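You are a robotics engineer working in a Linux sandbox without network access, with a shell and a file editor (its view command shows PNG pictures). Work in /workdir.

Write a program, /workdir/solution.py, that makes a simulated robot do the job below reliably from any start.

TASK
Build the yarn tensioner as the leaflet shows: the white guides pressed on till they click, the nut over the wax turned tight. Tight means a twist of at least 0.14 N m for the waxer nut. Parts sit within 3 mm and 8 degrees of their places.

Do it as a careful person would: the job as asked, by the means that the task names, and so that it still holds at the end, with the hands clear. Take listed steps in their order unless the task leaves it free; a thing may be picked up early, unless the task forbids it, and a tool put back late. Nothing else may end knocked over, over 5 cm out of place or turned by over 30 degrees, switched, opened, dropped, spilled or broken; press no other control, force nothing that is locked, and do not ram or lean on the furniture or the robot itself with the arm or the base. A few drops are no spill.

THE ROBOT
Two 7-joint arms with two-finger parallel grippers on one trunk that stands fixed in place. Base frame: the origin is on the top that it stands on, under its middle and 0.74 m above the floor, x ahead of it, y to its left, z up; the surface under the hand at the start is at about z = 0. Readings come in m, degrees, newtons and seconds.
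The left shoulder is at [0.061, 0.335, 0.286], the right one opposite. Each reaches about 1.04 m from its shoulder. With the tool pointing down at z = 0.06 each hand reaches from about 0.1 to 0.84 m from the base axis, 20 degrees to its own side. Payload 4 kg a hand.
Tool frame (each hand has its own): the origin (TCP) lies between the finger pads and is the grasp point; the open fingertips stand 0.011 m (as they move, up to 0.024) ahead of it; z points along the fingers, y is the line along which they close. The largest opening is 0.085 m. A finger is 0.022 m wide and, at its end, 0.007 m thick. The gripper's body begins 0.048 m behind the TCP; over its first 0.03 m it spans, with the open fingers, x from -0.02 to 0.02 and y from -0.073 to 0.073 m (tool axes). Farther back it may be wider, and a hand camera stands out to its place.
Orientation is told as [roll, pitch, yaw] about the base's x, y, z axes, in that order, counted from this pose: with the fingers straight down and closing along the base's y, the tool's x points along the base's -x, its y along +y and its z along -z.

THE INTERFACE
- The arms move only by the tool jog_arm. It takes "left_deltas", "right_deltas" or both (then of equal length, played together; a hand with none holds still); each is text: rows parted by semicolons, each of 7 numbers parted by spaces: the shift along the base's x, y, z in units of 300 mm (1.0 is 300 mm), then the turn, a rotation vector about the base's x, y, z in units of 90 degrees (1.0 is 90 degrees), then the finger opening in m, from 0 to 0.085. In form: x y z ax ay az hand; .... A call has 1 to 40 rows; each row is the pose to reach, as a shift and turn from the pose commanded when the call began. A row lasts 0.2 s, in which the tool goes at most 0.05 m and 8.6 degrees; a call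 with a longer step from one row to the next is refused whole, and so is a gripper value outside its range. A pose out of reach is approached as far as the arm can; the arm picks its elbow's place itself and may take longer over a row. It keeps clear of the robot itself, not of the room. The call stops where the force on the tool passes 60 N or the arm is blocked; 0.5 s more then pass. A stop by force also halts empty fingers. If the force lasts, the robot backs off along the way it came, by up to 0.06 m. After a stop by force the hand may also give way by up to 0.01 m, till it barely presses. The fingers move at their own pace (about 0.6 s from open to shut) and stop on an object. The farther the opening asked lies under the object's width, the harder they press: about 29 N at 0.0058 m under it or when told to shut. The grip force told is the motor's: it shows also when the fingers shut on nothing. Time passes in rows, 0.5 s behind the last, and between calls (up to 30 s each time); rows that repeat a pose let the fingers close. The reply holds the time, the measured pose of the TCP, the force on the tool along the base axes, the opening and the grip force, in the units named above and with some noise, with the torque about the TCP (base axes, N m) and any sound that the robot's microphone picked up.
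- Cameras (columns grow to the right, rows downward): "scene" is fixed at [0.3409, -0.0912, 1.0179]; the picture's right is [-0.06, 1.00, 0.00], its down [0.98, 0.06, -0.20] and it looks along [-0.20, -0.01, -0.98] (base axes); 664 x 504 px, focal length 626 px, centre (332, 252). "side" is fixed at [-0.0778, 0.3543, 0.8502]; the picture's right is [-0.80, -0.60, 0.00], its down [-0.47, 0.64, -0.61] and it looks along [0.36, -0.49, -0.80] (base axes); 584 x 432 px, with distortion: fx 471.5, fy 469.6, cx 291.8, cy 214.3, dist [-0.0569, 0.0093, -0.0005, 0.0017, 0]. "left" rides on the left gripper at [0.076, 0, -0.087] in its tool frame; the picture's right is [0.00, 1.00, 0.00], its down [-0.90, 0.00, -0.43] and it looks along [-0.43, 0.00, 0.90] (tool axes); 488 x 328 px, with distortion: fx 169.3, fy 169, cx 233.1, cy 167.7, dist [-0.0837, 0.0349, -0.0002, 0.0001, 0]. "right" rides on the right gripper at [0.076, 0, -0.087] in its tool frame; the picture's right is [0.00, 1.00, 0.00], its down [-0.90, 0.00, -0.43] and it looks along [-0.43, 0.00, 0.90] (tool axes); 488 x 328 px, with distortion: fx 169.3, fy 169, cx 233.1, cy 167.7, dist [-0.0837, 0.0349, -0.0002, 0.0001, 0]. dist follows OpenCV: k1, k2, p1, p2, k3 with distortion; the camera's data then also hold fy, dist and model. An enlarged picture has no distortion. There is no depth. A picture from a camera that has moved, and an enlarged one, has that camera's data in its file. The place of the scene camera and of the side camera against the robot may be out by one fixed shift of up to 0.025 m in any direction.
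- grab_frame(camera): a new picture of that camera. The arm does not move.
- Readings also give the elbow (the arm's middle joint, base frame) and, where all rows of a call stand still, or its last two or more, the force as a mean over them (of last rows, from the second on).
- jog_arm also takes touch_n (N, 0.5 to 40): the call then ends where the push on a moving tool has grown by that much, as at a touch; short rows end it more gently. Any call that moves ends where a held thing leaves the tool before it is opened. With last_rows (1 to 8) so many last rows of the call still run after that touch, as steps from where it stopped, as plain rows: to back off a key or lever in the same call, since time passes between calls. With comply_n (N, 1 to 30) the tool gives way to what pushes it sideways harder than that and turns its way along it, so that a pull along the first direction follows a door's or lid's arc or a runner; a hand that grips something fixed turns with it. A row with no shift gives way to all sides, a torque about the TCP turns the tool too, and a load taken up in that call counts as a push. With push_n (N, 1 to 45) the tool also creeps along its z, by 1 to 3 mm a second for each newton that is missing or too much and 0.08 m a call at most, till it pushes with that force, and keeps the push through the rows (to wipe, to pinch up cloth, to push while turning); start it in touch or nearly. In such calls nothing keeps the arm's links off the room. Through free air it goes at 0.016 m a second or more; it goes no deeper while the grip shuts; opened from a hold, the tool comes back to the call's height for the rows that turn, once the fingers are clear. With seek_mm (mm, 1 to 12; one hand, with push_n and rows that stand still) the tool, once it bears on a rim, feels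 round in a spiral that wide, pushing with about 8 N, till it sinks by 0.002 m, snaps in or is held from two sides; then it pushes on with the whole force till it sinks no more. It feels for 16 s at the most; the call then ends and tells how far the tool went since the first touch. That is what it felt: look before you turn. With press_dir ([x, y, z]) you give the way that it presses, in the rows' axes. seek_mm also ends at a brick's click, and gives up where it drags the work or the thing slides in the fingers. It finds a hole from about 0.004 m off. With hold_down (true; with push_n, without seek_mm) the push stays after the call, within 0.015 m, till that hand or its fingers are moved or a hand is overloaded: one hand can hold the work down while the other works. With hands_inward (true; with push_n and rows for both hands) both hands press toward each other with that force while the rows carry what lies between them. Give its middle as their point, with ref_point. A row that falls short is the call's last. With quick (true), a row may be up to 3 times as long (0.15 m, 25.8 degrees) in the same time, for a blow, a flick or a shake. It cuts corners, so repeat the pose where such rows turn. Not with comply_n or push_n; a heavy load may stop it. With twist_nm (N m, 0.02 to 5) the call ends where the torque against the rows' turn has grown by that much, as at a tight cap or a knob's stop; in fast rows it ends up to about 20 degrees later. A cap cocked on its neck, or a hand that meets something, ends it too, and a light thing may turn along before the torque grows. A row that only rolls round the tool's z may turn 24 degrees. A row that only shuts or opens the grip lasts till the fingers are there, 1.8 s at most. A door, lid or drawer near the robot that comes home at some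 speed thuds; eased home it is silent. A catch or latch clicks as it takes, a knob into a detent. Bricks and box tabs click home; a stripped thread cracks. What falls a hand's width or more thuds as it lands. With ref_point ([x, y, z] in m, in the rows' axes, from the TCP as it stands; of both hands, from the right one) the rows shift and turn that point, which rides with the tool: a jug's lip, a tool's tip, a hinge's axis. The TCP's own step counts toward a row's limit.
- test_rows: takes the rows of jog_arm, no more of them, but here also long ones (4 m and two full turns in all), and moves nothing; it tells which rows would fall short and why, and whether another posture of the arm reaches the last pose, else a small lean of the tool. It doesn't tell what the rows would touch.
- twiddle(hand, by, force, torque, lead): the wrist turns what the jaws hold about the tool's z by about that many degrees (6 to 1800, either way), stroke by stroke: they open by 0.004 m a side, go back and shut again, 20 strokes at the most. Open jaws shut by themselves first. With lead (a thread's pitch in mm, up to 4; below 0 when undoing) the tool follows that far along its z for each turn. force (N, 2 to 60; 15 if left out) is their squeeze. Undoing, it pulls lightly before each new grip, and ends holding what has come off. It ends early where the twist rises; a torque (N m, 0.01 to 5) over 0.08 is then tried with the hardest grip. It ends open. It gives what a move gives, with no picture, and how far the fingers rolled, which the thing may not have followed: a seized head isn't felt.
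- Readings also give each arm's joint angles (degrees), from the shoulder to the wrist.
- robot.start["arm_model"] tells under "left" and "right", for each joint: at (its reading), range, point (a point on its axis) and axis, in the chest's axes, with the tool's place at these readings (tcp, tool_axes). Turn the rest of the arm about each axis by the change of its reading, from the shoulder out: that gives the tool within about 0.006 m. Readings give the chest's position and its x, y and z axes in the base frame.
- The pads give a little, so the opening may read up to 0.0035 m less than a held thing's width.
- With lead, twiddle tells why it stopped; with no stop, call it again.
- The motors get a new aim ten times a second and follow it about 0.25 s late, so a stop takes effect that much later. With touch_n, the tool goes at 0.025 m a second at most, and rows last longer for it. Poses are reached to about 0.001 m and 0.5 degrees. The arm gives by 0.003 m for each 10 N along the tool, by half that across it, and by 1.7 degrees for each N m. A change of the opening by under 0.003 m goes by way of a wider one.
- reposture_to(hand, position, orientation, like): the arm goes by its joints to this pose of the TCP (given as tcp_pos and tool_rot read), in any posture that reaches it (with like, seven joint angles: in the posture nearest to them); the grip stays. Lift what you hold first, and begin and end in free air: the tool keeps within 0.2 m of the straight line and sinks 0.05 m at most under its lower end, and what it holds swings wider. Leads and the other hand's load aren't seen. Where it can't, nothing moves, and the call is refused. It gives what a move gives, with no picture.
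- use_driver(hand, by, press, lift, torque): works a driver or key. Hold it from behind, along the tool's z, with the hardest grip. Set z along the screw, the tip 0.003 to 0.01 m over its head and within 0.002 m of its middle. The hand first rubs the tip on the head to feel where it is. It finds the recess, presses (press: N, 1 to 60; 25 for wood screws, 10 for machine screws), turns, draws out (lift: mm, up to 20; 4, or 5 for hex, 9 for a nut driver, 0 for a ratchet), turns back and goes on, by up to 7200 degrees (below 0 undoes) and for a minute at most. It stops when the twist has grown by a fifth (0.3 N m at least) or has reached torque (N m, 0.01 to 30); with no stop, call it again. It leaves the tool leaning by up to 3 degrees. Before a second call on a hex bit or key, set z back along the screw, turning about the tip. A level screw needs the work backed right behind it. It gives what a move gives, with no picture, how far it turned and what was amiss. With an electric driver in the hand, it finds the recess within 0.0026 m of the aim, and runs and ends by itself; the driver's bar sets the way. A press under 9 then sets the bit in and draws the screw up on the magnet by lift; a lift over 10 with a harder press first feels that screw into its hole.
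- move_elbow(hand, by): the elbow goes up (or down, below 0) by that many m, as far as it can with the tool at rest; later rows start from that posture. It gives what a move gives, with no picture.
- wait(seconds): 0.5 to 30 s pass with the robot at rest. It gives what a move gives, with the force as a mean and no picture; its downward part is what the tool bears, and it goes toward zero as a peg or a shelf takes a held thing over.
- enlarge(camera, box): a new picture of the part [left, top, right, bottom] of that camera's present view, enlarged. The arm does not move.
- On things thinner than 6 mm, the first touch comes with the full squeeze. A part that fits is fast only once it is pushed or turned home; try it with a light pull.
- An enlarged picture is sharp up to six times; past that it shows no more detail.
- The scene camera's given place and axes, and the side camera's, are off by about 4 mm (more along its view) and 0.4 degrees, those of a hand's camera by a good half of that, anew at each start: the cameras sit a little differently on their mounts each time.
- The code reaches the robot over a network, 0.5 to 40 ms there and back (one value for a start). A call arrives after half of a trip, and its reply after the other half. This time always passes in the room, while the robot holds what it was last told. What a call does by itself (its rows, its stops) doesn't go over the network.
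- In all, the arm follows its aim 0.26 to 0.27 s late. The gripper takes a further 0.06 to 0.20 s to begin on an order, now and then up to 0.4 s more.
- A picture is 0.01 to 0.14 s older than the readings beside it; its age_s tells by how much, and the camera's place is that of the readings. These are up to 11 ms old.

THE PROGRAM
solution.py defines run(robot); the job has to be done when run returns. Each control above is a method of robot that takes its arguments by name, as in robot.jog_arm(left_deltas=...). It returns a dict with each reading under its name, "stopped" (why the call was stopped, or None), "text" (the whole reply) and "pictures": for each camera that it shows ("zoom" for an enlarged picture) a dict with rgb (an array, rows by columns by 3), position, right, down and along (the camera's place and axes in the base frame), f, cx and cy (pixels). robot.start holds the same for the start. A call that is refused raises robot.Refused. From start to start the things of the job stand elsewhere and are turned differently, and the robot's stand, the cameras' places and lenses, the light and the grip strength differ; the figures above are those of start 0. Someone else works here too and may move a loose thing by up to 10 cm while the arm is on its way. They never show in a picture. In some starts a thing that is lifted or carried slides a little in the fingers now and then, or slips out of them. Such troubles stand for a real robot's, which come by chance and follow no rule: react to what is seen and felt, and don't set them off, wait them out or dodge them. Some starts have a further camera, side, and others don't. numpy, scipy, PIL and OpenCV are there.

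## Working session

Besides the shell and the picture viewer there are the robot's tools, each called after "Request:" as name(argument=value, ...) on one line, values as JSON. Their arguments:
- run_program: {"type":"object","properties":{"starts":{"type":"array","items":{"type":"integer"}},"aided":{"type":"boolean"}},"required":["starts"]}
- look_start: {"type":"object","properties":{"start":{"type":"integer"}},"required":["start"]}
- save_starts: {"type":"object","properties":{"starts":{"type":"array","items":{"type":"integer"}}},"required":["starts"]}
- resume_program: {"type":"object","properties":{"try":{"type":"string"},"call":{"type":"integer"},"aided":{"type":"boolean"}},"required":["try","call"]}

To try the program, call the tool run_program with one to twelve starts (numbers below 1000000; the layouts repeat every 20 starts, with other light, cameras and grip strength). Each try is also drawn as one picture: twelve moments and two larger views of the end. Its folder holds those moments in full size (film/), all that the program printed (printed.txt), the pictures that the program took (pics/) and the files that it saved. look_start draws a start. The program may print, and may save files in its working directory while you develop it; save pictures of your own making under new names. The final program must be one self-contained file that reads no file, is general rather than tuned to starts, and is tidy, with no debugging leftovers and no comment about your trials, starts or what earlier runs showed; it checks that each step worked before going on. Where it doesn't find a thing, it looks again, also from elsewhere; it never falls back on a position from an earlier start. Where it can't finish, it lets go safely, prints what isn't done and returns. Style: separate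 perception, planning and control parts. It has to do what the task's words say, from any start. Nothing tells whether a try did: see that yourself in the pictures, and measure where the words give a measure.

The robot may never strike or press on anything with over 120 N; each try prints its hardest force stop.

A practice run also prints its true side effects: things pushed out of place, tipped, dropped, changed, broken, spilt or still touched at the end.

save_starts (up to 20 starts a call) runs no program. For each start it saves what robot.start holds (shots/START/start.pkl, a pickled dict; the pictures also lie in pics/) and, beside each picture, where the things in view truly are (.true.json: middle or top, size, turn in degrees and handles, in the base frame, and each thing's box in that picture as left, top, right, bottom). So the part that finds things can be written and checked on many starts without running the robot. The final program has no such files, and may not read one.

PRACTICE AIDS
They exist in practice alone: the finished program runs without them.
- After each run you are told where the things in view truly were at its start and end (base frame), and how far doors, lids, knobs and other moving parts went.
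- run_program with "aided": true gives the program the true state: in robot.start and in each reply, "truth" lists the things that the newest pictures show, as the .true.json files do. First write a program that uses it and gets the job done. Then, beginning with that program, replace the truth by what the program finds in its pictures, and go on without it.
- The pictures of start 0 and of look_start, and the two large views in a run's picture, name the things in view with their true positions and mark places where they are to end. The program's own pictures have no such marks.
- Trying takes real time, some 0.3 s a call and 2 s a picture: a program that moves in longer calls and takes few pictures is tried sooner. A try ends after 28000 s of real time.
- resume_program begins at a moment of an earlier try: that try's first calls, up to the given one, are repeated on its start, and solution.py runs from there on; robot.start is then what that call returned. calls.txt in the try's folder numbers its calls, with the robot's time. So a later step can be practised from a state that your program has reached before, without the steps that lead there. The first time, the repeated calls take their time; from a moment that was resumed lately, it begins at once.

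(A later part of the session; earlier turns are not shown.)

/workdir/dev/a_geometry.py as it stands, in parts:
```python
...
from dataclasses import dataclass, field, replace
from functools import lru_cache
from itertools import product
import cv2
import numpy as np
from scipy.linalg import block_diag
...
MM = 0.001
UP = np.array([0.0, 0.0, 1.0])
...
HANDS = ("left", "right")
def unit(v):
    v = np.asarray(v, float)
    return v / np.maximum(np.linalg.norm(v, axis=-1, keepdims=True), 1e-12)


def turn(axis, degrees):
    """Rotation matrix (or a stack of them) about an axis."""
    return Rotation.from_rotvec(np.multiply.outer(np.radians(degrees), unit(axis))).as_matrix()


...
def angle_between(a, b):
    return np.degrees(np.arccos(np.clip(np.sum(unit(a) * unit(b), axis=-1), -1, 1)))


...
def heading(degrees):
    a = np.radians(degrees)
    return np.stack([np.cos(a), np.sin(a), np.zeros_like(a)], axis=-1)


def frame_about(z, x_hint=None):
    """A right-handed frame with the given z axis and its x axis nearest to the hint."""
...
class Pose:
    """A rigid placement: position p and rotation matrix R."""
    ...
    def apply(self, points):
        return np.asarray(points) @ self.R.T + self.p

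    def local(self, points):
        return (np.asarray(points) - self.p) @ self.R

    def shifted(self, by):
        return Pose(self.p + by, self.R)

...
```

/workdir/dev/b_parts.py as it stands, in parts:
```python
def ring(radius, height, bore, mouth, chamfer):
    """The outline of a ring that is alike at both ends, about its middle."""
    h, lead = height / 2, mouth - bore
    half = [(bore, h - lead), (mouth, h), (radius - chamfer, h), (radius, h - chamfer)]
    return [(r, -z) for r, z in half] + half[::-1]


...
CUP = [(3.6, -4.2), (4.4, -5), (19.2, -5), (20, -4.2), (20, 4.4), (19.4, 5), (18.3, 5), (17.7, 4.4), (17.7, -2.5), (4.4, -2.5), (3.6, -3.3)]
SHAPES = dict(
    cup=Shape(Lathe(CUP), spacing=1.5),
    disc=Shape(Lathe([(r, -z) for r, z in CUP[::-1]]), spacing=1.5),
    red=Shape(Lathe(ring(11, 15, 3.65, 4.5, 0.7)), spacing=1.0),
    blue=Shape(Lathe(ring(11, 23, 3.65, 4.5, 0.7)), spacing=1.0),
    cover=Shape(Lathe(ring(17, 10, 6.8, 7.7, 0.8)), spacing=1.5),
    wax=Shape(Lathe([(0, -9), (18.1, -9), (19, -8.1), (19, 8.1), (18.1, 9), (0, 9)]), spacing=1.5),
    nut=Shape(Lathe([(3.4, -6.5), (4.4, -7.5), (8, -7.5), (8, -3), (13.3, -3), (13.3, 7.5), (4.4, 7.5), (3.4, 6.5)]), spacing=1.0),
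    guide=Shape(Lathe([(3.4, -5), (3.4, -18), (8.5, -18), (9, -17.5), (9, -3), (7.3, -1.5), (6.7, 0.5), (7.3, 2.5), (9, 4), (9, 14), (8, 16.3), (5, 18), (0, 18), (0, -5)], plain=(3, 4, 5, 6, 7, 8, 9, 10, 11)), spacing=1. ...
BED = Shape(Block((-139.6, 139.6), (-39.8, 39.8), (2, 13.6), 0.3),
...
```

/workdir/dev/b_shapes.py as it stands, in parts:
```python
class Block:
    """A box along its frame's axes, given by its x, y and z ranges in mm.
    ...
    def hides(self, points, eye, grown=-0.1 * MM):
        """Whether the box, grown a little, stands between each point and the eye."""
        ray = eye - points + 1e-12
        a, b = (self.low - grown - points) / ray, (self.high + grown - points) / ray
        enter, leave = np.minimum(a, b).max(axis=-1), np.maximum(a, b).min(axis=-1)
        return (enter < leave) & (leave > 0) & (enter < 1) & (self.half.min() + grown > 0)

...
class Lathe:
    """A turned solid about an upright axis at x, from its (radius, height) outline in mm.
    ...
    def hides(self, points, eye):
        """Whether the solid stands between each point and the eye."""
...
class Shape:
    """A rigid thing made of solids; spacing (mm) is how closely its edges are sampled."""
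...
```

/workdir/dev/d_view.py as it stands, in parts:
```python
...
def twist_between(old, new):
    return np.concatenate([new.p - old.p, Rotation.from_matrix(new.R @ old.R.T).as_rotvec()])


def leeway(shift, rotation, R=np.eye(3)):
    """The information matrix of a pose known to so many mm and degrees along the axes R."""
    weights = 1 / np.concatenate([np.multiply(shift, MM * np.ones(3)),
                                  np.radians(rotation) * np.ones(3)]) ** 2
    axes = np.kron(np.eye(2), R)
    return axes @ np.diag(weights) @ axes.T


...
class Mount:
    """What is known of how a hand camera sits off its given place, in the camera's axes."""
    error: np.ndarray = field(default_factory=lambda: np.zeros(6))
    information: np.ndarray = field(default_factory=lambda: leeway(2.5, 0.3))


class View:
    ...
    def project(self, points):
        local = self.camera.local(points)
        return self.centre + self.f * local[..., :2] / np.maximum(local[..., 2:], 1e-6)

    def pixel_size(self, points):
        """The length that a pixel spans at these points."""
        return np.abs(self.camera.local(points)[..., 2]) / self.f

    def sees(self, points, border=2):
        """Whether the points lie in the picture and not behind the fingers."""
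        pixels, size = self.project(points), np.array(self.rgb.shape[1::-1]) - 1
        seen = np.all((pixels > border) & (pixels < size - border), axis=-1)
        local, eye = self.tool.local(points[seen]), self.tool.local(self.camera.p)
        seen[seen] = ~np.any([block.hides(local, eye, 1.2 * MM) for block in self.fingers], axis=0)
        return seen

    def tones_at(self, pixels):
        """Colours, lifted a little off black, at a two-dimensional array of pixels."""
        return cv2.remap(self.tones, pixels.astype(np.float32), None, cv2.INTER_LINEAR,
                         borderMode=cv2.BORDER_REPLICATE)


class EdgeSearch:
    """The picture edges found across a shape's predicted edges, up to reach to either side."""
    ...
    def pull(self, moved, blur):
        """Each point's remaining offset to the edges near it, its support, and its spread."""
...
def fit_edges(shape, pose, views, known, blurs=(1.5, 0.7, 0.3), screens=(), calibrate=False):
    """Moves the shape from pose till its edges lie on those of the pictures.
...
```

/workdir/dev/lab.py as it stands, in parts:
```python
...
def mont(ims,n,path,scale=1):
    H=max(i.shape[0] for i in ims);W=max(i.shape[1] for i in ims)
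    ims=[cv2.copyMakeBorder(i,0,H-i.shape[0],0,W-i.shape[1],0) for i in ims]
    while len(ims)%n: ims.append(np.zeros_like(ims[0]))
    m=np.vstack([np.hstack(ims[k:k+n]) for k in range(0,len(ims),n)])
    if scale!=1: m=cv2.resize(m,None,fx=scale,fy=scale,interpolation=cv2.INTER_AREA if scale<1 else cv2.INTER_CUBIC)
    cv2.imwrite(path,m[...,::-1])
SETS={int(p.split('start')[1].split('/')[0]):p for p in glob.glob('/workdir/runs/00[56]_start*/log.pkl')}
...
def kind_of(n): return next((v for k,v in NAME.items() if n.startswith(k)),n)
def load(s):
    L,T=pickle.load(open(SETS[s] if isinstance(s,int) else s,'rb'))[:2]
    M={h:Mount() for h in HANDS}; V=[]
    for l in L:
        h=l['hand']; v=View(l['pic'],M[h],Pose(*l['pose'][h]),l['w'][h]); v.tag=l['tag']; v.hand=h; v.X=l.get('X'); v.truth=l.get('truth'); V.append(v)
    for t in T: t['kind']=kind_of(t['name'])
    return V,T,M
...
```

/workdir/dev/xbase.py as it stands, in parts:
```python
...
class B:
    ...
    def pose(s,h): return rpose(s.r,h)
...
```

View /workdir/tmp/a.png

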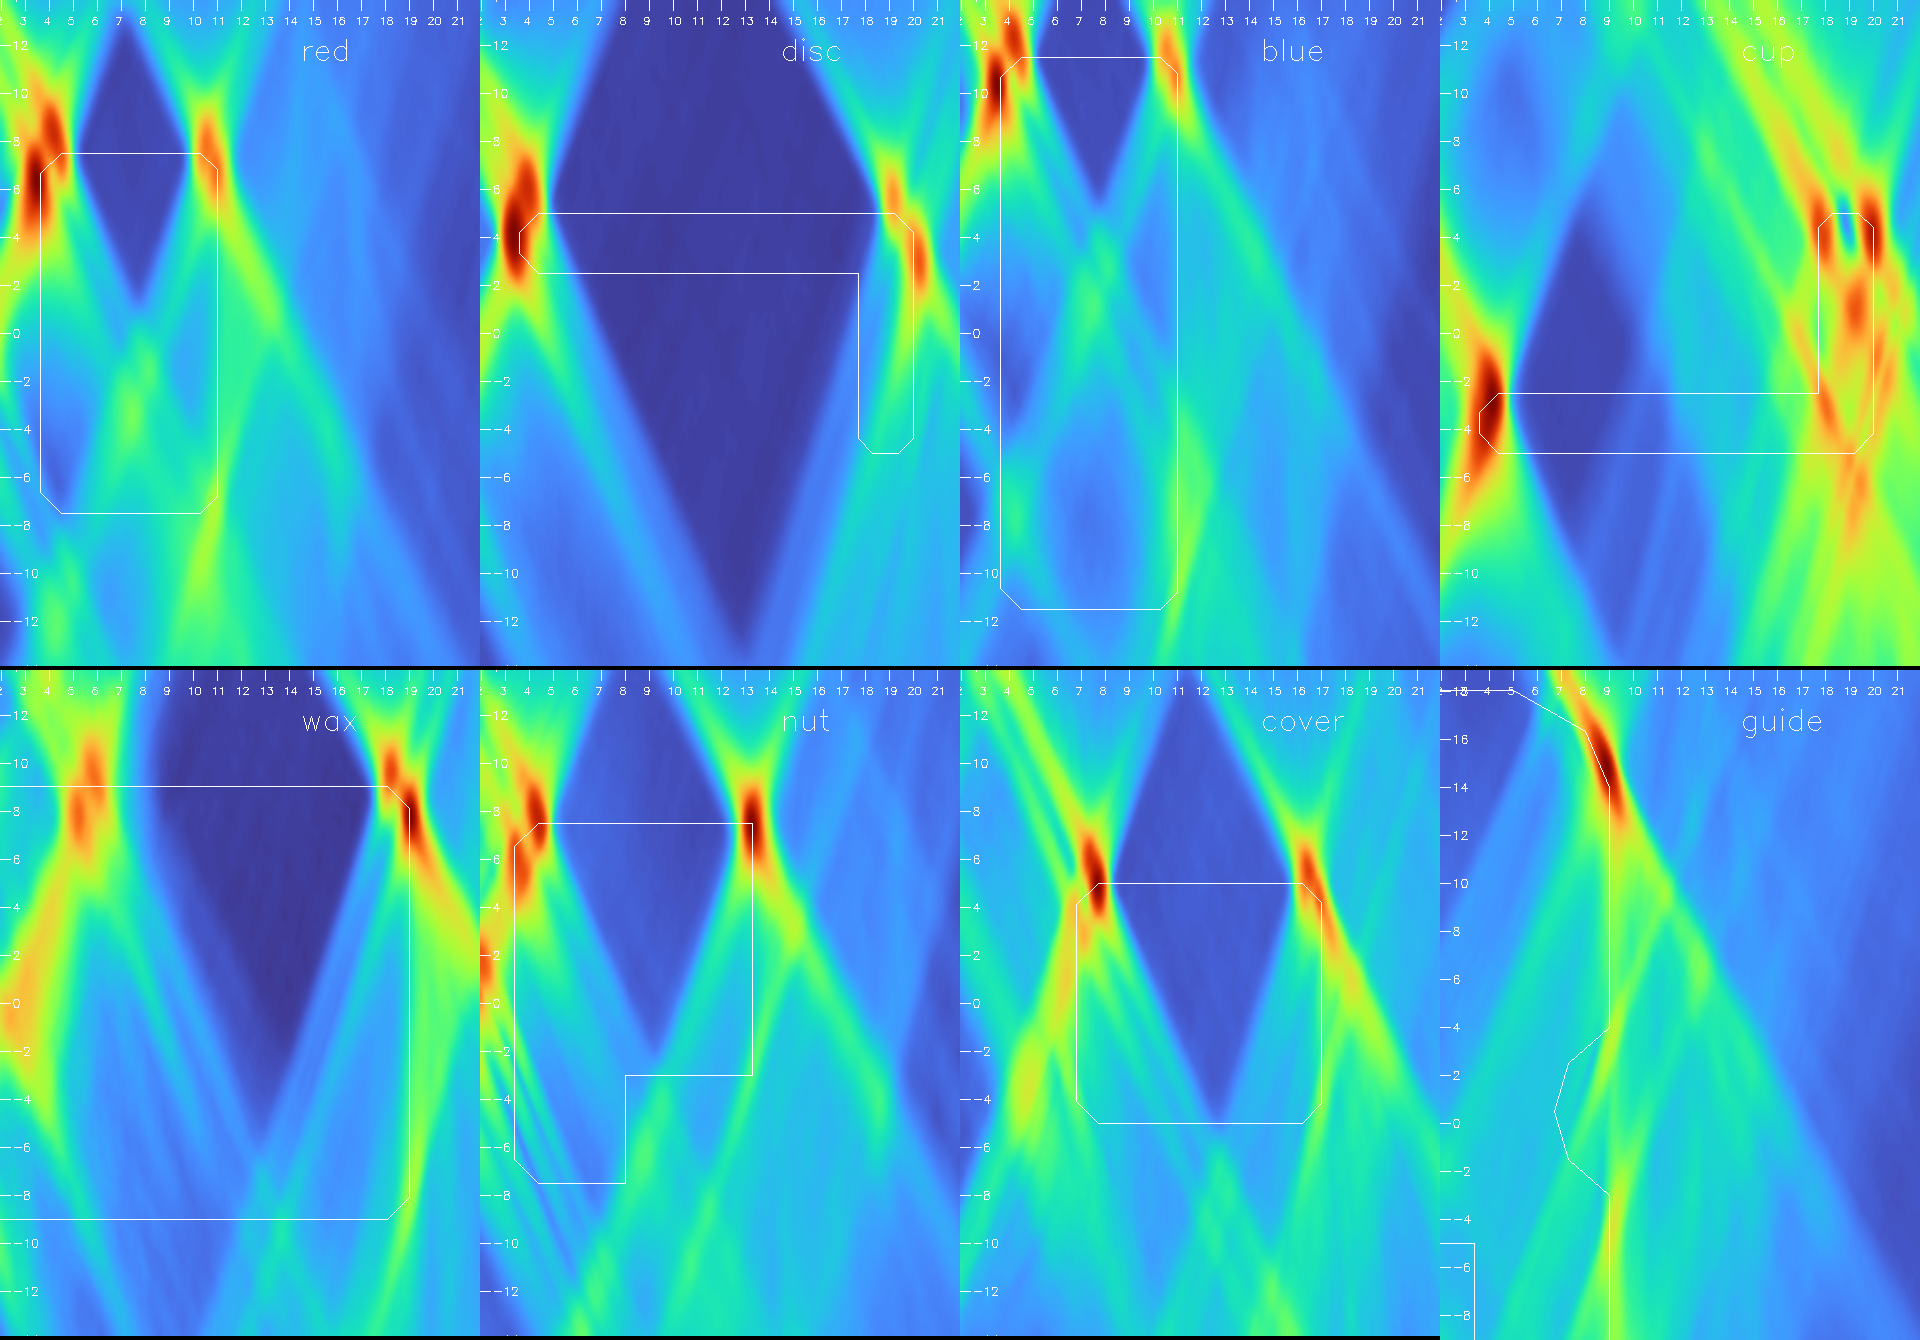

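```bash
cd /workdir; cat > dev/shapefit.py <<'E'
def vertex_slopes(lathe,pose,s):
    "d(edge offset)/d(r,z of each outline vertex)"
    P=pose.local(s.points); rz=np.c_[np.hypot(P[:,0],P[:,1]),P[:,2]]; O=lathe.outline; D=np.roll(O,-1,0)-O
    t=np.clip(np.einsum('nij,ij->ni',rz[:,None]-O,D)/np.maximum((D*D).sum(1),1e-12),0,1); d=np.linalg.norm(rz[:,None]-O-t[...,None]*D,axis=2); i=d.argmin(1); n=np.arange(len(P)); t=t[n,i]
    g=s.by_pose[:,:3]@pose.R; gr=np.c_[np.sum(g[:,:2]*unit(P[:,:2]),1),g[:,2]]
    J=np.zeros((len(P),len(O),2)); J[n,i]+=(1-t)[:,None]*gr; J[n,(i+1)%len(O)]+=t[:,None]*gr
    return J.reshape(len(P),-1)
def shape_fit(shape,cases,basis,sig,its=4):
    "cases: (views,pose,known); basis: (params, 2*verts)"
    L0=shape.solids[0]; q=np.zeros(len(basis))
    for it in range(its):
        L=Lathe(L0.outline/MM+(q@basis).reshape(-1,2)/MM,plain=L0.plain); sh=Shape(L,spacing=shape.spacing/MM)
        H=np.diag(1/(np.array(sig)*MM)**2)*len(cases)/10; b=-H@q; out=[]
        for views,P,K in cases:
            f=fit_edges(sh,P,views,K,blurs=(2,1,.5,.25)); out.append([*twist_between(P,f.pose)[:3]*1e3,f.score])
            if f.score<.4: continue
            A=block_diag(K,np.zeros_like(H)); c=np.r_[-K@twist_between(P,f.pose),np.zeros(len(q))]
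            for v in views:
                s=EdgeSearch(v,sh,f.pose,1e-3); gaps,sup,sp=s.pull(np.zeros(len(s.points)),.2e-3); J=np.hstack([s.by_pose,vertex_slopes(L,f.pose,s)@basis.T]); w=s.weights*sup/(2*sp)**2
                A+=J.T@(w[:,None]*J); c+=J.T@(w*gaps)
            Di=np.linalg.inv(A[:6,:6]); H+=A[6:,6:]-A[6:,:6]@Di@A[:6,6:]; b+=c[6:]-A[6:,:6]@Di@c[:6]
        q+=1.5*np.linalg.solve(H,b); out=np.array(out)
        if it in(0,its-1): print('  ',it,np.median(out,0),out.std(0))
    print('  ',[tuple(x) for x in np.round(L0.outline/MM+(q@basis).reshape(-1,2)/MM,2).tolist()])
E
python - <<'E'
s=open('/workdir/dev/b_parts.py').read()
s=s.replace("(13.3, -3), (13.3, 7.5), (4.4, 7.5), (3.4, 6.5)","(13.1, -3), (13.0, 7.5), (4.3, 7.5), (3.4, 6.5)")
s=s.replace("[(3.4, -5), (3.4, -18), (8.5, -18)","[(3.3, -17), (4.2, -18), (8.5, -18)").replace("(0, 18), (0, -5)], plain=(3, 4, 5, 6, 7, 8, 9, 10, 11)","(0, 18), (0, -3), (3.3, -3)], plain=(3, 5, 6, 7, 8, 9, 10, 11, 14)")
open('/workdir/dev/b_parts.py','w').write(s)
E
cat > tmp/t10.py <<'E'
exec(open('/workdir/dev/lab.py').read()); exec(open('/workdir/dev/shapefit.py').read())
CAL=pickle.load(open('tmp/cal2.pkl','rb')); C={}
for s in sorted(SETS):
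    V,T,M=load(s)
    for v in V:
        k=kind_of(v.tag)
        if (s,v.hand) not in CAL or k not in SHAPES: continue
        B,v.mount.error=CAL[s,v.hand]
        t=min([t for t in T if t['kind']==k],key=lambda t:np.linalg.norm(t['centre']-v.X))
        if t['tilt']: continue
        C.setdefault(k,[]).append(([v],Pose(np.array([*t['centre'][:2],t['foot_top_z'][0]+SHAPES[k].solids[0].top+B.p[2]]),np.eye(3)),leeway((3,3,.2),.1)))
for k in C:
    O=SHAPES[k].solids[0].outline; n=len(O); E=np.eye(2*n); idx=[2*i for i in range(n) if O[i,0]>0]+[2*i+1 for i in range(n) if O[i,0]>0 and abs(O[i,1])<O[:,1].max()-1e-5]
    print(k,len(C[k])); shape_fit(SHAPES[k],C[k],E[idx],[.3]*len(idx),its=6)
E
time python tmp/t10.py
```

```text
red 12
   0 [-0.52  0.22  0.05  0.69] [0.98 1.13 0.03 0.04]
   5 [-0.63  0.21  0.01  0.74] [0.97 1.12 0.03 0.02]
   [(3.51, -6.71), (4.5, -7.5), (10.3, -7.5), (11.0, -7.14), (10.9, 6.84), (10.61, 7.5), (4.37, 7.5), (3.54, 6.1)]
disc 18
   0 [-0.21 -0.25 -0.18  0.6 ] [1.15 1.17 0.06 0.05]
   5 [-0.43 -0.15  0.01  0.7 ] [1.13 1.15 0.08 0.04]
   [(3.57, 3.28), (4.4, 2.5), (17.7, 2.5), (17.7, -4.4), (18.3, -5.0), (19.4, -5.0), (19.85, -4.65), (20.07, 2.51), (19.05, 5.0), (4.04, 5.0), (3.48, 3.77)]
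blue 10
   0 [ 0.2  -0.39  0.08  0.69] [1.1  0.59 0.03 0.04]
   5 [ 0.11 -0.27  0.02  0.73] [1.11 0.61 0.04 0.03]
   [(3.65, -10.65), (4.5, -11.5), (10.3, -11.5), (11.04, -11.21), (10.96, 10.65), (10.61, 11.5), (4.37, 11.5), (3.54, 10.13)]
cup 24
   0 [0.05 0.04 0.04 0.63] [0.95 1.13 0.08 0.04]
   5 [0.19 0.04 0.01 0.78] [0.99 1.12 0.07 0.02]
   [(4.27, -4.06), (4.58, -5.0), (19.2, -5.0), (19.73, -4.26), (19.76, 4.44), (19.83, 5.0), (17.87, 5.0), (17.92, 4.82), (17.87, -2.19), (4.18, -2.17), (4.24, -3.2)]
wax 5
   0 [ 0.34  0.03 -0.01  0.76] [0.65 0.38 0.04 0.02]
   5 [ 0.17 -0.06 -0.02  0.78] [0.66 0.31 0.06 0.01]
   [(0.0, -9.0), (18.1, -9.0), (19.05, -8.31), (19.08, 7.35), (18.22, 9.0), (0.0, 9.0)]
nut 9
   0 [ 0.2   0.12 -0.12  0.74] [0.58 0.66 0.02 0.02]
   5 [ 0.28  0.1  -0.    0.75] [0.58 0.66 0.03 0.02]
   [(3.36, -6.52), (4.4, -7.5), (8.0, -7.5), (8.0, -3.0), (12.91, -2.79), (12.93, 7.5), (4.31, 7.5), (3.48, 6.0)]
cover 8
   0 [-0.08 -0.    0.1   0.64] [0.32 0.34 0.03 0.03]
   5 [-0.21 -0.02  0.03  0.69] [0.29 0.32 0.04 0.03]
   [(6.78, -4.04), (7.7, -5.0), (16.2, -5.0), (17.04, -4.48), (16.94, 4.31), (16.56, 5.0), (7.71, 5.0), (6.72, 3.75)]
guide 32
   0 [-0.14 -0.05  0.08  0.65] [0.38 0.41 0.03 0.06]
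   5 [ 0.04 -0.05  0.    0.73] [0.34 0.43 0.03 0.07]
   [(3.3, -17.0), (4.2, -18.0), (8.5, -18.0), (8.75, -17.5), (9.11, -3.09), (7.3, -1.5), (6.7, 0.5), (7.3, 2.5), (8.92, 4.04), (8.95, 14.03), (8.71, 16.36), (5.0, 18.0), (0.0, 18.0), (0.0, -3.0), (3.3, -3.0)]
real	0m45.416s
user	0m44.853s
sys	0m0.752s
```

```bash
cd /workdir; python - <<'E'
s=open('/workdir/dev/b_parts.py').read()
a=s.index('CUP = '); b=s.index('BED = ')
s=s[:a]+'''CUP = [(3.55, -3.9), (4.15, -5), (19.1, -5), (19.95, -3.9), (19.85, 5), (17.9, 5), (17.9, -2.3), (4.2, -2.3), (3.55, -3.1)]
SHAPES = dict(
    cup=Shape(Lathe(CUP), spacing=1.5),
    disc=Shape(Lathe([(r, -z) for r, z in CUP[::-1]]), spacing=1.5),
    red=Shape(Lathe(ring(11, 15, 3.55, 4.4, 0.4)), spacing=1.0),
    blue=Shape(Lathe(ring(11, 23, 3.55, 4.4, 0.4)), spacing=1.0),
    cover=Shape(Lathe(ring(17, 10, 6.75, 7.7, 0.45)), spacing=1.5),
    wax=Shape(Lathe([(0, -9), (18.2, -9), (19, -8), (19, 8), (18.2, 9), (0, 9)]), spacing=1.5),
    nut=Shape(Lathe([(3.45, -6.3), (4.3, -7.5), (8, -7.5), (8, -3), (12.95, -3), (12.95, 7.5), (4.3, 7.5), (3.45, 6.3)]), spacing=1.0),
    guide=Shape(Lathe([(3.3, -17), (4.2, -18), (8.8, -18), (9, -3), (7.3, -1.5), (6.7, 0.5), (7.3, 2.5), (9, 4), (9, 14.5), (8.4, 16.5), (6.8, 17.7), (5, 18), (0, 18), (0, -3), (3.3, -3)], plain=(4, 5, 6, 7, 8, 9, 10, 11, 14)), spacing=1.0))
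'''+s[b:]
open('/workdir/dev/b_parts.py','w').write(s)
E
cat > tmp/t11.py <<'E'
exec(open('/workdir/dev/lab.py').read())
def feat(c): l=np.log(c); return np.stack([l.mean(-1),l[...,0]-l[...,1],l[...,2]-l[...,1]],-1)
F={}; W=[]
for s in sorted(SETS):
    V,T,M=load(s)
    for h in HANDS:
        vs=[v for v in V if v.hand==h and v.tag=='survey']
        px=np.concatenate([v.tones[::4,::4].reshape(-1,3) for v in vs]); w=np.median(feat(px),0); W.append(w)
        for v in [v for v in V if v.hand==h and v.tag!='start']:
            for t in T:
                k=t['kind']; c=np.array(t['centre']); R=turn(UP,t['yaw'])
                if k in SHAPES:
                    if t['tilt']: continue
                    L=SHAPES[k].solids[0]; P=c+UP*L.top*(k!='cup')+heading(np.arange(0,360,20.))*L.radius*.65
                elif k=='bed': P=c*[1,1,0]+np.array([[x,y,.016] for x in np.linspace(-.13,.13,14) for y in(-.02,.02,.03)])@R.T
                elif k=='board': P=c+np.array([[x,y,.004] for x in np.linspace(-.08,.08,5) for y in np.linspace(-.11,.11,5)])@R.T
                else: P=c*[1,1,0]+np.array([[x,-.096+.003,.004] for x in np.linspace(-.2,.2,15)])@R.T
                ok=v.sees(P)
                if ok.mean()<(.99 if k in SHAPES else .3): continue
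                F.setdefault(k,[]).append(np.median(feat(v.tones_at(v.project(P[ok])[None])[0]),0)-w)
            F.setdefault('table',[]).append(np.median(feat(v.tones[:180:4,::4].reshape(-1,3)),0)-w)
print(np.percentile(W,[0,50,100],axis=0))
for k,f in F.items(): print(f'{k:8s}',len(f),*np.percentile(f,[1,10,50,90,99],axis=0).T)
E
time python tmp/t11.py
```

```text
[[ 4.58 -0.04 -0.14]
 [ 4.87  0.01 -0.08]
 [ 5.15  0.08 -0.02]]
disc     227 [-0.19 -0.03  0.23  0.55  0.71] [-0.07 -0.03  0.    0.01  0.03] [-0.01  0.02  0.04  0.08  0.13]
board    345 [-0.32 -0.2  -0.09  0.01  0.07] [-0.09 -0.08 -0.08 -0.06 -0.04] [0.08 0.11 0.12 0.13 0.14]
table    728 [-0.43 -0.24 -0.05  0.08  0.19] [-0.08 -0.06 -0.    0.01  0.03] [-0.02 -0.01 -0.    0.01  0.11]
bed      372 [-0.56 -0.46 -0.34 -0.22 -0.13] [-0.17 -0.14 -0.09 -0.07 -0.06] [-0.03 -0.02 -0.01  0.    0.02]
cup      273 [-0.57 -0.45 -0.18  0.23  0.55] [-0.01  0.13  0.18  0.2   0.22] [-0.52 -0.47 -0.37 -0.26 -0.12]
red      119 [-0.43 -0.27 -0.12  0.03  0.14] [0.32 0.44 0.55 0.66 0.7 ] [-0.04 -0.03 -0.01  0.01  0.02]
blue     137 [-0.38 -0.29 -0.09  0.05  0.15] [-0.21 -0.18 -0.15 -0.11 -0.06] [0.21 0.3  0.35 0.4  0.42]
leaflet  117 [-0.19 -0.02  0.39  0.58  0.66] [-0.    0.01  0.02  0.04  0.05] [-0.02 -0.01  0.01  0.03  0.04]
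guide    237 [0.02 0.21 0.41 0.53 0.63] [-0.04  0.01  0.02  0.03  0.05] [-0.04 -0.03 -0.01  0.01  0.03]
cover    107 [-0.65 -0.6  -0.46 -0.23 -0.08] [-0.02 -0.01  0.01  0.02  0.03] [0.01 0.02 0.05 0.07 0.08]
nut      125 [-0.47 -0.3  -0.11  0.31  0.63] [-0.01  0.13  0.17  0.2   0.25] [-0.53 -0.48 -0.38 -0.29  0.02]
wax      95 [-0.09  0.09  0.31  0.4   0.44] [0.07 0.08 0.1  0.11 0.16] [-0.41 -0.4  -0.37 -0.34 -0.31]
real	0m12.847s
user	0m12.405s
sys	0m0.580s
```

```bash
cd /workdir; cat > dev/b_parts.py <<'E'


# ======================================================================================
# The things of the job
# ======================================================================================

@dataclass(frozen=True, eq=False)
class Kind:
    """A sort of part. Its frame lies in its middle, with z pointing up once it is in place.

    colour holds the mean and the spread of its lightness, redness and blueness against the bench;
    band is the stretch of its axis (mm) that is full width, for the pads to hold; mouth is the
    height (mm) at which its hole begins."""
    name: str
    outline: list
    colour: tuple
    band: tuple
    mouth: float
    reversible: bool = False
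    plain: tuple = ()

    @cached_property
    def body(self):
        return Lathe(self.outline, plain=self.plain)

    @cached_property
    def shape(self):
        return Shape(self.body, spacing=1.5 if self.body.radius > 15 * MM else 1.0)

    @cached_property
    def skin(self):
        """Points that cover the part's surface."""
        corners = self.body.outline
        section = np.concatenate([
            np.linspace(a, b, int(np.linalg.norm(b - a) / (4 * MM)) + 1, endpoint=False)
            for a, b in zip(corners, np.roll(corners, -1, axis=0))])
        around = heading(np.arange(0, 360, 15))
        return (section[:, :1, None] * around + section[:, 1:, None] * UP).reshape(-1, 3)

    @property
    def width(self):
        return 2 * self.body.radius


def ring(radius, height, bore, mouth, chamfer):
    """The outline of a ring that is alike at both ends."""
    h, lead = height / 2, mouth - bore
    half = [(bore, h - lead), (mouth, h), (radius - chamfer, h), (radius, h - chamfer)]
    return [(r, -z) for r, z in half] + half[::-1]


BRASS = ((-0.1, 0.17, -0.37), (0.35, 0.05, 0.11))
GUIDE = Kind("porcelain guide",
             [(3.3, -17), (4.2, -18), (8.8, -18), (9, -3), (7.3, -1.5), (6.7, 0.5), (7.3, 2.5),
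              (9, 4), (9, 14.5), (8.4, 16.5), (6.8, 17.7), (5, 18), (0, 18), (0, -3), (3.3, -3)],
             ((0.36, 0.02, -0.01), (0.17, 0.03, 0.03)), (-17, 14.5), -18,
             plain=(4, 5, 6, 7, 8, 9, 10, 11, 14))
CUP = Kind("brass cup",
           [(3.55, -3.9), (4.15, -5), (19.1, -5), (19.95, -3.9), (19.85, 5), (17.9, 5),
            (17.9, -2.3), (4.2, -2.3), (3.55, -3.1)], BRASS, (-4, 5), -5)
DISC = Kind("steel disc", [(r, -z) for r, z in CUP.outline[::-1]],
            ((0.23, 0.0, 0.04), (0.27, 0.03, 0.045)), (-5, 4), 2.3)
RED = Kind("red weight", ring(11, 15, 3.55, 4.4, 0.4),
           ((-0.12, 0.55, -0.01), (0.18, 0.12, 0.04)), (-7, 7), -7.5, reversible=True)
BLUE = Kind("blue weight", ring(11, 23, 3.55, 4.4, 0.4),
            ((-0.1, -0.15, 0.35), (0.18, 0.04, 0.07)), (-11, 11), -11.5, reversible=True)
WAX = Kind("wax roll", [(0, -9), (18.2, -9), (19, -8), (19, 8), (18.2, 9), (0, 9)],
           ((0.25, 0.1, -0.37), (0.2, 0.025, 0.06)), (-8, 8), -9, reversible=True)
COVER = Kind("wax cover", ring(17, 10, 6.75, 7.7, 0.45),
             ((-0.48, 0.01, 0.05), (0.15, 0.025, 0.03)), (-4.5, 4.5), -5, reversible=True)
NUT = Kind("waxer nut", [(3.45, -6.3), (4.3, -7.5), (8, -7.5), (8, -3), (12.95, -3), (12.95, 7.5),
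                         (4.3, 7.5), (3.45, 6.3)], BRASS, (-3, 7.5), -7.5)
KINDS = (GUIDE, DISC, CUP, RED, BLUE, WAX, COVER, NUT)
WAX_HOLE = Shape(*(Block((-half, half), (-half, half), (z, z))
                   for half, z in ((5.8, 9.0), (4.85, 8.0))), spacing=0.5)

# The bed's frame lies on the bench under its middle, with x toward the waxer; sizes in mm.
PLATE = 16.0
FAR_PIN, OUTER_POST, MIDDLE_POST, WAXER, NEAR_PIN = -121.05, -62.1, 3.0, 67.1, 122.1
PIN_TIP, POST_TIP, STUD_TIP = 35.0, 64.0, 61.5


def round_post(x, boss, tip):
    return (Lathe([(0, PLATE), (11, PLATE), (11, boss), (0, boss)], x),
            Lathe([(0, boss), (3, boss), (3, tip - 3), (1.2, tip), (0, tip)], x, plain=(1, 2)))


BED = Shape(Block((-139.6, 139.6), (-39.8, 39.8), (2, 13.6), 0.3),
            Block((-70.1, 10.1), (-35.7, -26.3), (16.3, 16.3), 2.0),
            *round_post(FAR_PIN, 20, PIN_TIP), *round_post(NEAR_PIN, 20, PIN_TIP),
            *round_post(OUTER_POST, 27, POST_TIP), *round_post(MIDDLE_POST, 27, POST_TIP),
            Lathe([(0, PLATE), (16, PLATE), (16, 26.8), (0, 26.8)], WAXER),
            Block((WAXER - 4.5, WAXER + 4.5), (-4.5, 4.5), (26.8, 53)),
            Lathe([(0, 53), (2.8, 53), (2.8, 60), (2, STUD_TIP), (0, STUD_TIP)], WAXER,
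                  plain=(1, 2)), spacing=3.0)
BED_PLATE = Block((-140, 140), (-40, 40), (0, PLATE))
BOARD = Block((-90, 90), (-125, 125), (0, 9))
LEAFLET_HEM = Block((-210, 210), (0, 10), (0, 0))
BED_COLOUR = ((-0.34, -0.095, -0.01), (0.15, 0.035, 0.03))
BOARD_COLOUR = ((-0.09, -0.08, 0.12), (0.2, 0.03, 0.035))
PAPER_COLOUR = ((0.55, 0.02, 0.01), (0.2, 0.04, 0.04))


@dataclass(eq=False)
class Part:
    kind: Kind
    pose: Pose


def fingertip(opening):
    """How far the fingertips stand ahead of the TCP."""
    return np.interp(opening, [0.02, 0.04, 0.06, 0.085], [0.0239, 0.0224, 0.0187, 0.0109])


def finger_blocks(opening):
    """The pads, the fingers and their linkage in the tool frame."""
    gap, tip = opening / 2 / MM, fingertip(opening) / MM
    parts = [(11, gap, gap + 7.5, tip - 38, tip), (8, gap + 7, gap + 15, tip - 40, tip - 4),
             (20, gap, gap + 31, tip - 62, tip - 40), (20, 0, 58 + 0.36 * gap, -95, tip - 62)]
    return [Block((-x, x), (side * inner, side * outer), (back, front))
            for x, inner, outer, back, front in parts for side in (-1, 1)]


def ground(points, slabs):
    """The height of what lies under the points; slabs are the (block, pose) pairs on the bench."""
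    height = np.zeros(np.shape(points)[:-1])
    for block, pose in slabs:
        over = np.all(np.abs(pose.local(points) - block.middle)[..., :2] < block.half[:2], axis=-1)
        height = np.where(over, np.maximum(height, block.high[2]), height)
    return height


def resting(kind, pose, slabs):
    """The pose raised or lowered till the part just touches what is under it."""
    skin = pose.apply(0.98 * kind.skin)
    return pose.shifted(UP * np.max(ground(skin, slabs) - skin[:, 2]))
E
sed -i 's/^from functools import lru_cache/from functools import cached_property, lru_cache/' dev/a_geometry.py
python - <<'E'
s=open('/workdir/dev/d_view.py').read()
s=s.replace('''    """What is known of how a hand camera sits off its given place, in the camera's axes."""
''','''    """What is known of a hand camera: how it sits off its given place, in its own axes, and
    what colour the bench has in its pictures."""
''').replace('''    information: np.ndarray = field(default_factory=lambda: leeway(2.5, 0.3))
''','''    information: np.ndarray = field(default_factory=lambda: leeway(2.0, 0.22))
    bench: np.ndarray = field(default_factory=lambda: np.zeros(3))
''')
open('/workdir/dev/d_view.py','w').write(s)
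E
cat > dev/d_find.py <<'E'


def colour_of(tones):
    """Lightness, redness and blueness, as logarithms."""
    red, green, blue = np.moveaxis(np.log(np.maximum(tones, 1.0)), -1, 0)
    return np.stack([(red + green + blue) / 3, red - green, blue - green], axis=-1)


def likeness(colours, reference):
    """From 0 to 1, how well colours suit a (mean, spread) pair."""
    mean, spread = np.array(reference, np.float32)
    return 1 / (1 + (np.sum(((colours - mean) / spread) ** 2, axis=-1) / 6) ** 2)


def learn_bench_colour(views):
    """Takes the commonest colour in these pictures of one camera for the bench's."""
    views[0].mount.bench = np.median(
        np.concatenate([colour_of(v.tones[::4, ::4]).reshape(-1, 3) for v in views]), axis=0)


class Map:
    """Pictures laid flat on a level plane over the bench; rows run along y, columns along x."""
    CORNER, CELL, SIZE = np.array([-0.08, -0.8]), 2 * MM, (420, 800)

    def __init__(self, views, height):
        self.height, self.layers = height, [self._lay_flat(view) for view in views]
        self.weight = sum(weight for _, weight in self.layers)

    def _lay_flat(self, view):
        camera = view.camera
        lens = np.array([[view.f, 0, view.centre[0]], [0, view.f, view.centre[1]], [0, 0, 1]])
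        rows, columns = np.mgrid[:view.rgb.shape[0]:4, :view.rgb.shape[1]:4] + 1.5
        rays = unit(np.dstack([columns, rows, np.ones_like(rows)]) @ np.linalg.inv(lens).T
                    @ camera.R.T)
        quality = view.sees(camera.p + 0.3 * rays) * np.maximum(-rays[..., 2] - 0.4, 0) ** 2
        quality = cv2.resize(cv2.erode(quality.astype(np.float32), None), view.rgb.shape[1::-1])
        warp = lens @ camera.R.T @ np.column_stack([
            [self.CELL, 0, 0], [0, self.CELL, 0], [*self.CORNER, self.height] - camera.p])
        fine = max(self.CELL * view.f / camera.p[2] / 3, 0.3)
        colours = colour_of(cv2.GaussianBlur(view.tones, (0, 0), fine)) - view.mount.bench
        colours, weight = (cv2.warpPerspective(image.astype(np.float32), warp, self.SIZE,
                                               flags=cv2.INTER_LINEAR | cv2.WARP_INVERSE_MAP)
                           for image in (colours, quality))
        return (colours * (weight[..., None] > 0)).astype(np.float16), weight

    def place(self, cell):
        return np.array([*(self.CORNER + self.CELL * np.asarray(cell)), self.height])

    def mean(self, measure):
        """A measure of the colours, averaged over the pictures that show each place."""
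        total = sum(measure(colours.astype(np.float32)) * weight for colours, weight in self.layers)
        return total / (self.weight + 1e-4)

    def rectangles(self, block, colour, count, yaws=range(0, 180, 3)):
        """The poses at which the block's footprint best fills a patch of that colour."""
        seen = (self.weight > 1e-3).astype(np.float32)
        image = cv2.resize(np.dstack([seen * self.mean(lambda c: likeness(c, colour)), seen]),
                           None, fx=0.5, fy=0.5, interpolation=cv2.INTER_AREA)
        inner = np.round(block.half[:2] / self.CELL / 2).astype(int) * 2 + 1
        found, side = [], 460
        for yaw in yaws:
            R = turn(UP, yaw)[:2, :2]
            warp = np.column_stack([R, np.array(image.shape[1::-1]) / 2 - R @ [side / 2, side / 2]])
            turned = cv2.warpAffine(image, warp, (side, side),
                                    flags=cv2.INTER_LINEAR | cv2.WARP_INVERSE_MAP)
            inside, whole = (cv2.boxFilter(turned, -1, tuple(map(int, size)), normalize=False)
                             for size in (inner, inner + 8))
            score = (inside[..., 0] / (0.7 * inside[..., 1] + 0.3 * inner.prod())
                     - (whole - inside)[..., 0] / ((whole - inside)[..., 1] + 20))
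            for _ in range(count):
                _, best, _, cell = cv2.minMaxLoc(score)
                middle = self.place(2 * warp @ [*cell, 1] + 0.5) * [1, 1, 0]
                found.append((best, Pose(middle, turn(UP, yaw))))
                cv2.circle(score, cell, int(inner.min()), -1, -1)
        chosen = []
        for score, pose in sorted(found, key=lambda item: -item[0]):
            if score > 0.2 and all(np.linalg.norm(pose.p - other.p) > 1.8 * block.half[:2].min()
                                   for other in chosen):
                chosen.append(pose)
        return [pose.shifted(-pose.R @ (block.middle * [1, 1, 0])) for pose in chosen[:count]]

    def spots(self):
        """The places where something small stands out from its surroundings."""
        def contrast(colours):
            coded = np.clip(128 + colours * [110, 220, 220], 0, 255).astype(np.uint8)
            apart = cv2.absdiff(coded, cv2.medianBlur(coded, 35)).astype(np.float32) / 110
            return np.minimum(np.linalg.norm(apart, axis=2), 0.4)

        salience = cv2.GaussianBlur(self.mean(contrast), (0, 0), 3)
        peaks = (salience >= cv2.dilate(salience, np.ones((11, 11)))) & (salience > 0.09)
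        cells = np.argwhere(peaks)[np.argsort(-salience[peaks])]
        return [self.place(cell[::-1]) for cell in cells]


def best_views(views, point, count):
    """The pictures that show a place whole and most sharply."""
    around = point + 0.028 * heading(np.arange(0, 360, 45))
    cost = [v.pixel_size(point) / max(unit(v.camera.p - point)[2], 0.1)
            / (v.sees(around).mean() + 1e-3) ** 4 for v in views]
    return [views[i] for i in np.argsort(cost)[:count] if views[i].sees(point[None])[0]]


class Patch:
    """The edges round a point, as a camera aimed at that point would show them."""
    PIXEL, HALF, REACH, BINS = 0.9 * MM, 48, 17, 8

    def __init__(self, view, point):
        self.eye, self.point = view.camera.p, point
        self.R = frame_about(point - self.eye)
        across = np.arange(-self.HALF, self.HALF + 1) * self.PIXEL
        places = point + np.dstack(np.meshgrid(across, across)) @ self.R[:, :2].T
        fine = max(0.4 * self.PIXEL / view.pixel_size(point), 0.3)
        tones = cv2.remap(cv2.GaussianBlur(view.tones, (0, 0), fine),
                          view.project(places).astype(np.float32), None, cv2.INTER_LINEAR,
                          borderMode=cv2.BORDER_REPLICATE)
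        self.colours = colour_of(tones) - view.mount.bench
        down, right = np.gradient(np.log(tones), axis=(0, 1))
        slopes = np.array([np.sqrt(np.mean((c * right + s * down) ** 2, axis=2))
                           for c, s, _ in heading(np.arange(self.BINS) * 180 / self.BINS)])
        slopes = np.maximum(slopes - 1.2 * np.roll(slopes, self.BINS // 2, axis=0) - 0.008, 0)
        edges = (view.sees(places) * slopes / (slopes + 0.04)).astype(np.float32)
        self.windows = sliding_window_view(edges, (2 * self.REACH + 1,) * 2, axis=(1, 2))

    @classmethod
    @lru_cache(maxsize=None)
    def templates(cls, kind):
        """The kind's outline for all directions of its axis, in the patch's axes and pixels."""
        axes, outlines, eye = [], [], np.array([0, 0, -0.3])
        for slant in np.arange(0, 91 if kind.reversible else 181, 10):
            R = turn([0, 1, 0], 180 - slant)
            points, directions, lengths = kind.shape.edges(R.T @ eye)
            picks = np.searchsorted(np.cumsum(lengths), np.linspace(0, 0.99 * lengths.sum(), 100))
            points, directions = points[picks] @ R.T, directions[picks] @ R.T
            points = points / (1 - points[:, 2:] / eye[2]) / cls.PIXEL
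            count = int(32 * np.sin(np.radians(slant))) + 1
            for spin in turn(UP, np.arange(count) * 360 / count):
                x, y, _ = (directions @ spin.T).T
                bins = np.round(np.arctan2(x, -y) / np.pi * cls.BINS).astype(int) % cls.BINS
                x, y, _ = np.round(points @ spin.T).astype(int).T + cls.HALF - cls.REACH
                axes.append(spin @ R[:, 2])
                outlines.append((bins, y, x))
        return np.array(axes), outlines

    def suits(self, kind):
        """Whether enough of the patch's middle has the kind's colour."""
        middle = slice(self.HALF - 14, self.HALF + 15)
        return np.mean(likeness(self.colours[middle, middle], kind.colour) > 0.5) > 0.1

    def match(self, kind):
        """For each direction of the kind's axis: the axis, the best place and its score."""
        axes, outlines = self.templates(kind)
        scores = np.array([self.windows[outline].mean(axis=0) for outline in outlines])
        best = scores.reshape(len(scores), -1).argmax(axis=1)
        shifts = np.column_stack(np.unravel_index(best, scores.shape[1:])[::-1]) - self.REACH
        axes = axes @ self.R.T
        if kind.reversible:
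            axes *= np.where(axes[:, 2:] < 0, -1, 1)
        return axes, self.point + self.PIXEL * shifts @ self.R[:, :2].T, scores.max(axis=(1, 2))


def colour_match(kind, pose, views):
    """From 0 to 1, how much of the part's surface has the kind's colour in the pictures."""
    shares = []
    for view in views:
        skin = kind.skin[::3][~kind.shape.hides(kind.skin[::3], pose.local(view.camera.p))]
        points = pose.apply(0.85 * skin)
        points = points[view.sees(points)]
        if len(points):
            colours = colour_of(view.tones_at(view.project(points)[None])) - view.mount.bench
            shares.append(likeness(colours, kind.colour).mean())
    return np.mean(shares) if shares else 0.0


def fit_loose(kind, pose, views, slabs):
    """Fits a part that rests on something; a nearly upright or level axis is taken to be so."""
    fit = fit_edges(kind.shape, pose, views, leeway((5, 5, 2), 10), (1.6, 0.8))
    axis, slack = fit.pose.axis, 6.0
    if abs(axis[2]) > np.cos(np.radians(8)):
        axis, slack = np.sign(axis[2]) * UP, 0.2
    elif abs(axis[2]) < np.sin(np.radians(6)):
        axis, slack = unit(axis * [1, 1, 0]), (0.2, 5, 0.2)
    if kind.reversible and axis[2] < 0:
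        axis = -axis
    pose = Pose(fit.pose.p, frame_about(axis, UP if abs(axis[2]) < 0.9 else None))
    known = leeway(2.0, slack, pose.R[:, [1, 0, 2]])
    return fit_edges(kind.shape, pose, views, known, (0.7, 0.35))


def recognise(kind, patch, views, slabs):
    """The likeliest pose of such a part in the patch, and how well the pictures bear it out."""
    axes, places, scores = patch.match(kind)
    upright = np.argmin(angle_between(axes, UP))
    tries = [(UP, places[upright])] if scores[upright] > 0.7 * scores.max() else []
    for i in np.argsort(-scores):
        if len(tries) == 3 or scores[i] < max(0.8 * scores.max(), 0.15):
            break
        if all(angle_between(axes[i], axis) > 22 for axis, _ in tries):
            tries.append((axes[i], places[i]))
    best = (0.0, None)
    for axis, place in tries:
        pose, ray = Pose(place, frame_about(axis)), place - patch.eye
        for _ in range(2):
            pose = pose.shifted(ray * (resting(kind, pose, slabs).p - pose.p)[2] / ray[2])
        fit = fit_loose(kind, pose, views, slabs)
        afloat = abs((resting(kind, fit.pose, slabs).p - fit.pose.p)[2])
        score = (fit.score * (0.6 + 0.4 * colour_match(kind, fit.pose, views))
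                 * (1.06 if fit.pose.axis[2] > 0.99 else 1.0) - 10 * max(afloat - 4 * MM, 0))
        best = max(best, (score, fit.pose), key=lambda item: item[0])
    return best
E
cat >> dev/lab.py <<'E'
KN=dict(guide=GUIDE,disc=DISC,cup=CUP,red=RED,blue=BLUE,wax=WAX,cover=COVER,nut=NUT); NK={v:k for k,v in KN.items()}; SHAPES={k:v.shape for k,v in KN.items()}
def yaw_of(P): return np.degrees(np.arctan2(P.R[1,0],P.R[0,0]))
def tilt_of(P): return angle_between(P.axis,UP)
E
cat > tmp/t12.py <<'E'
exec(open('/workdir/dev/lab.py').read())
for s in [int(a) for a in sys.argv[1:]] or sorted(SETS):
    V,T,M=load(s); t0=time.time()
    for h in HANDS: learn_bench_colour([v for v in V if v.hand==h and v.tag=='survey'])
    vs=[v for v in V if v.tag=='survey']
    m=Map(vs,.012); t1=time.time()
    def rep(ps,k,mod):
        for P in ps:
            t=min([t for t in T if t['kind']==k],key=lambda t:np.linalg.norm(t['centre']-P.p)); print('  ',k,((P.p-t['centre'])*1e3)[:2].round(),round((yaw_of(P)-t['yaw']+mod/2)%mod-mod/2),end='')
    print(s,end='')
    rep(m.rectangles(BED_PLATE,BED_COLOUR,1),'bed',180); rep(m.rectangles(BOARD,BOARD_COLOUR,2),'board',180)
    rep(Map([v for v in V if v.tag in('survey','start')],0).rectangles(LEAFLET_HEM,PAPER_COLOUR,1,range(-110,-69,1)),'leaflet',360)
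    t2=time.time(); S=np.array(m.spots())
    d=[(round(np.linalg.norm((S-t['centre'])[:,:2],axis=1).min()*1e3),t['kind'],int(np.linalg.norm((S-t['centre'])[:,:2],axis=1).argmin())) for t in T if t['kind'] in KN]
    print('\n     ',len(S),sorted(d)[-3:],max(x[2] for x in d),round(t1-t0,1),round(t2-t1,1),round(time.time()-t2,1))
    if len(sys.argv)>1:
        im=np.dstack([m.mean(lambda c:c[...,i]) for i in range(3)]); g=im[...,0]-(im[...,1]+im[...,2])/3; im=np.uint8(np.clip(140*np.exp(np.dstack([g+im[...,1],g,g+im[...,2]]))-30,0,255)).copy()
        for p in S: cv2.circle(im,tuple(np.int32((p[:2]-m.CORNER)/m.CELL)),3,(255,0,255))
        globals().setdefault('ims',[]).append(im)
if len(sys.argv)>1: mont(ims,4,'tmp/a.png')
E
sed -i 's/^import numpy as np$/import numpy as np\nfrom numpy.lib.stride_tricks import sliding_window_view/' dev/a_geometry.py; python tmp/t12.py; python tmp/t12.py 0 2 10 13 >/dev/null
```

```text
Traceback (most recent call last):
  File "/workdir/tmp/t12.py", line 6, in <module>
    m=Map(vs,.012); t1=time.time()
  File "d_find", line 26, in __init__
  File "d_find", line 38, in _lay_flat
AttributeError: 'Map' object has no attribute 'height'
Traceback (most recent call last):
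  File "/workdir/tmp/t12.py", line 6, in <module>
    m=Map(vs,.012); t1=time.time()
  File "d_find", line 26, in __init__
  File "d_find", line 38, in _lay_flat
AttributeError: 'Map' object has no attribute 'height'
```

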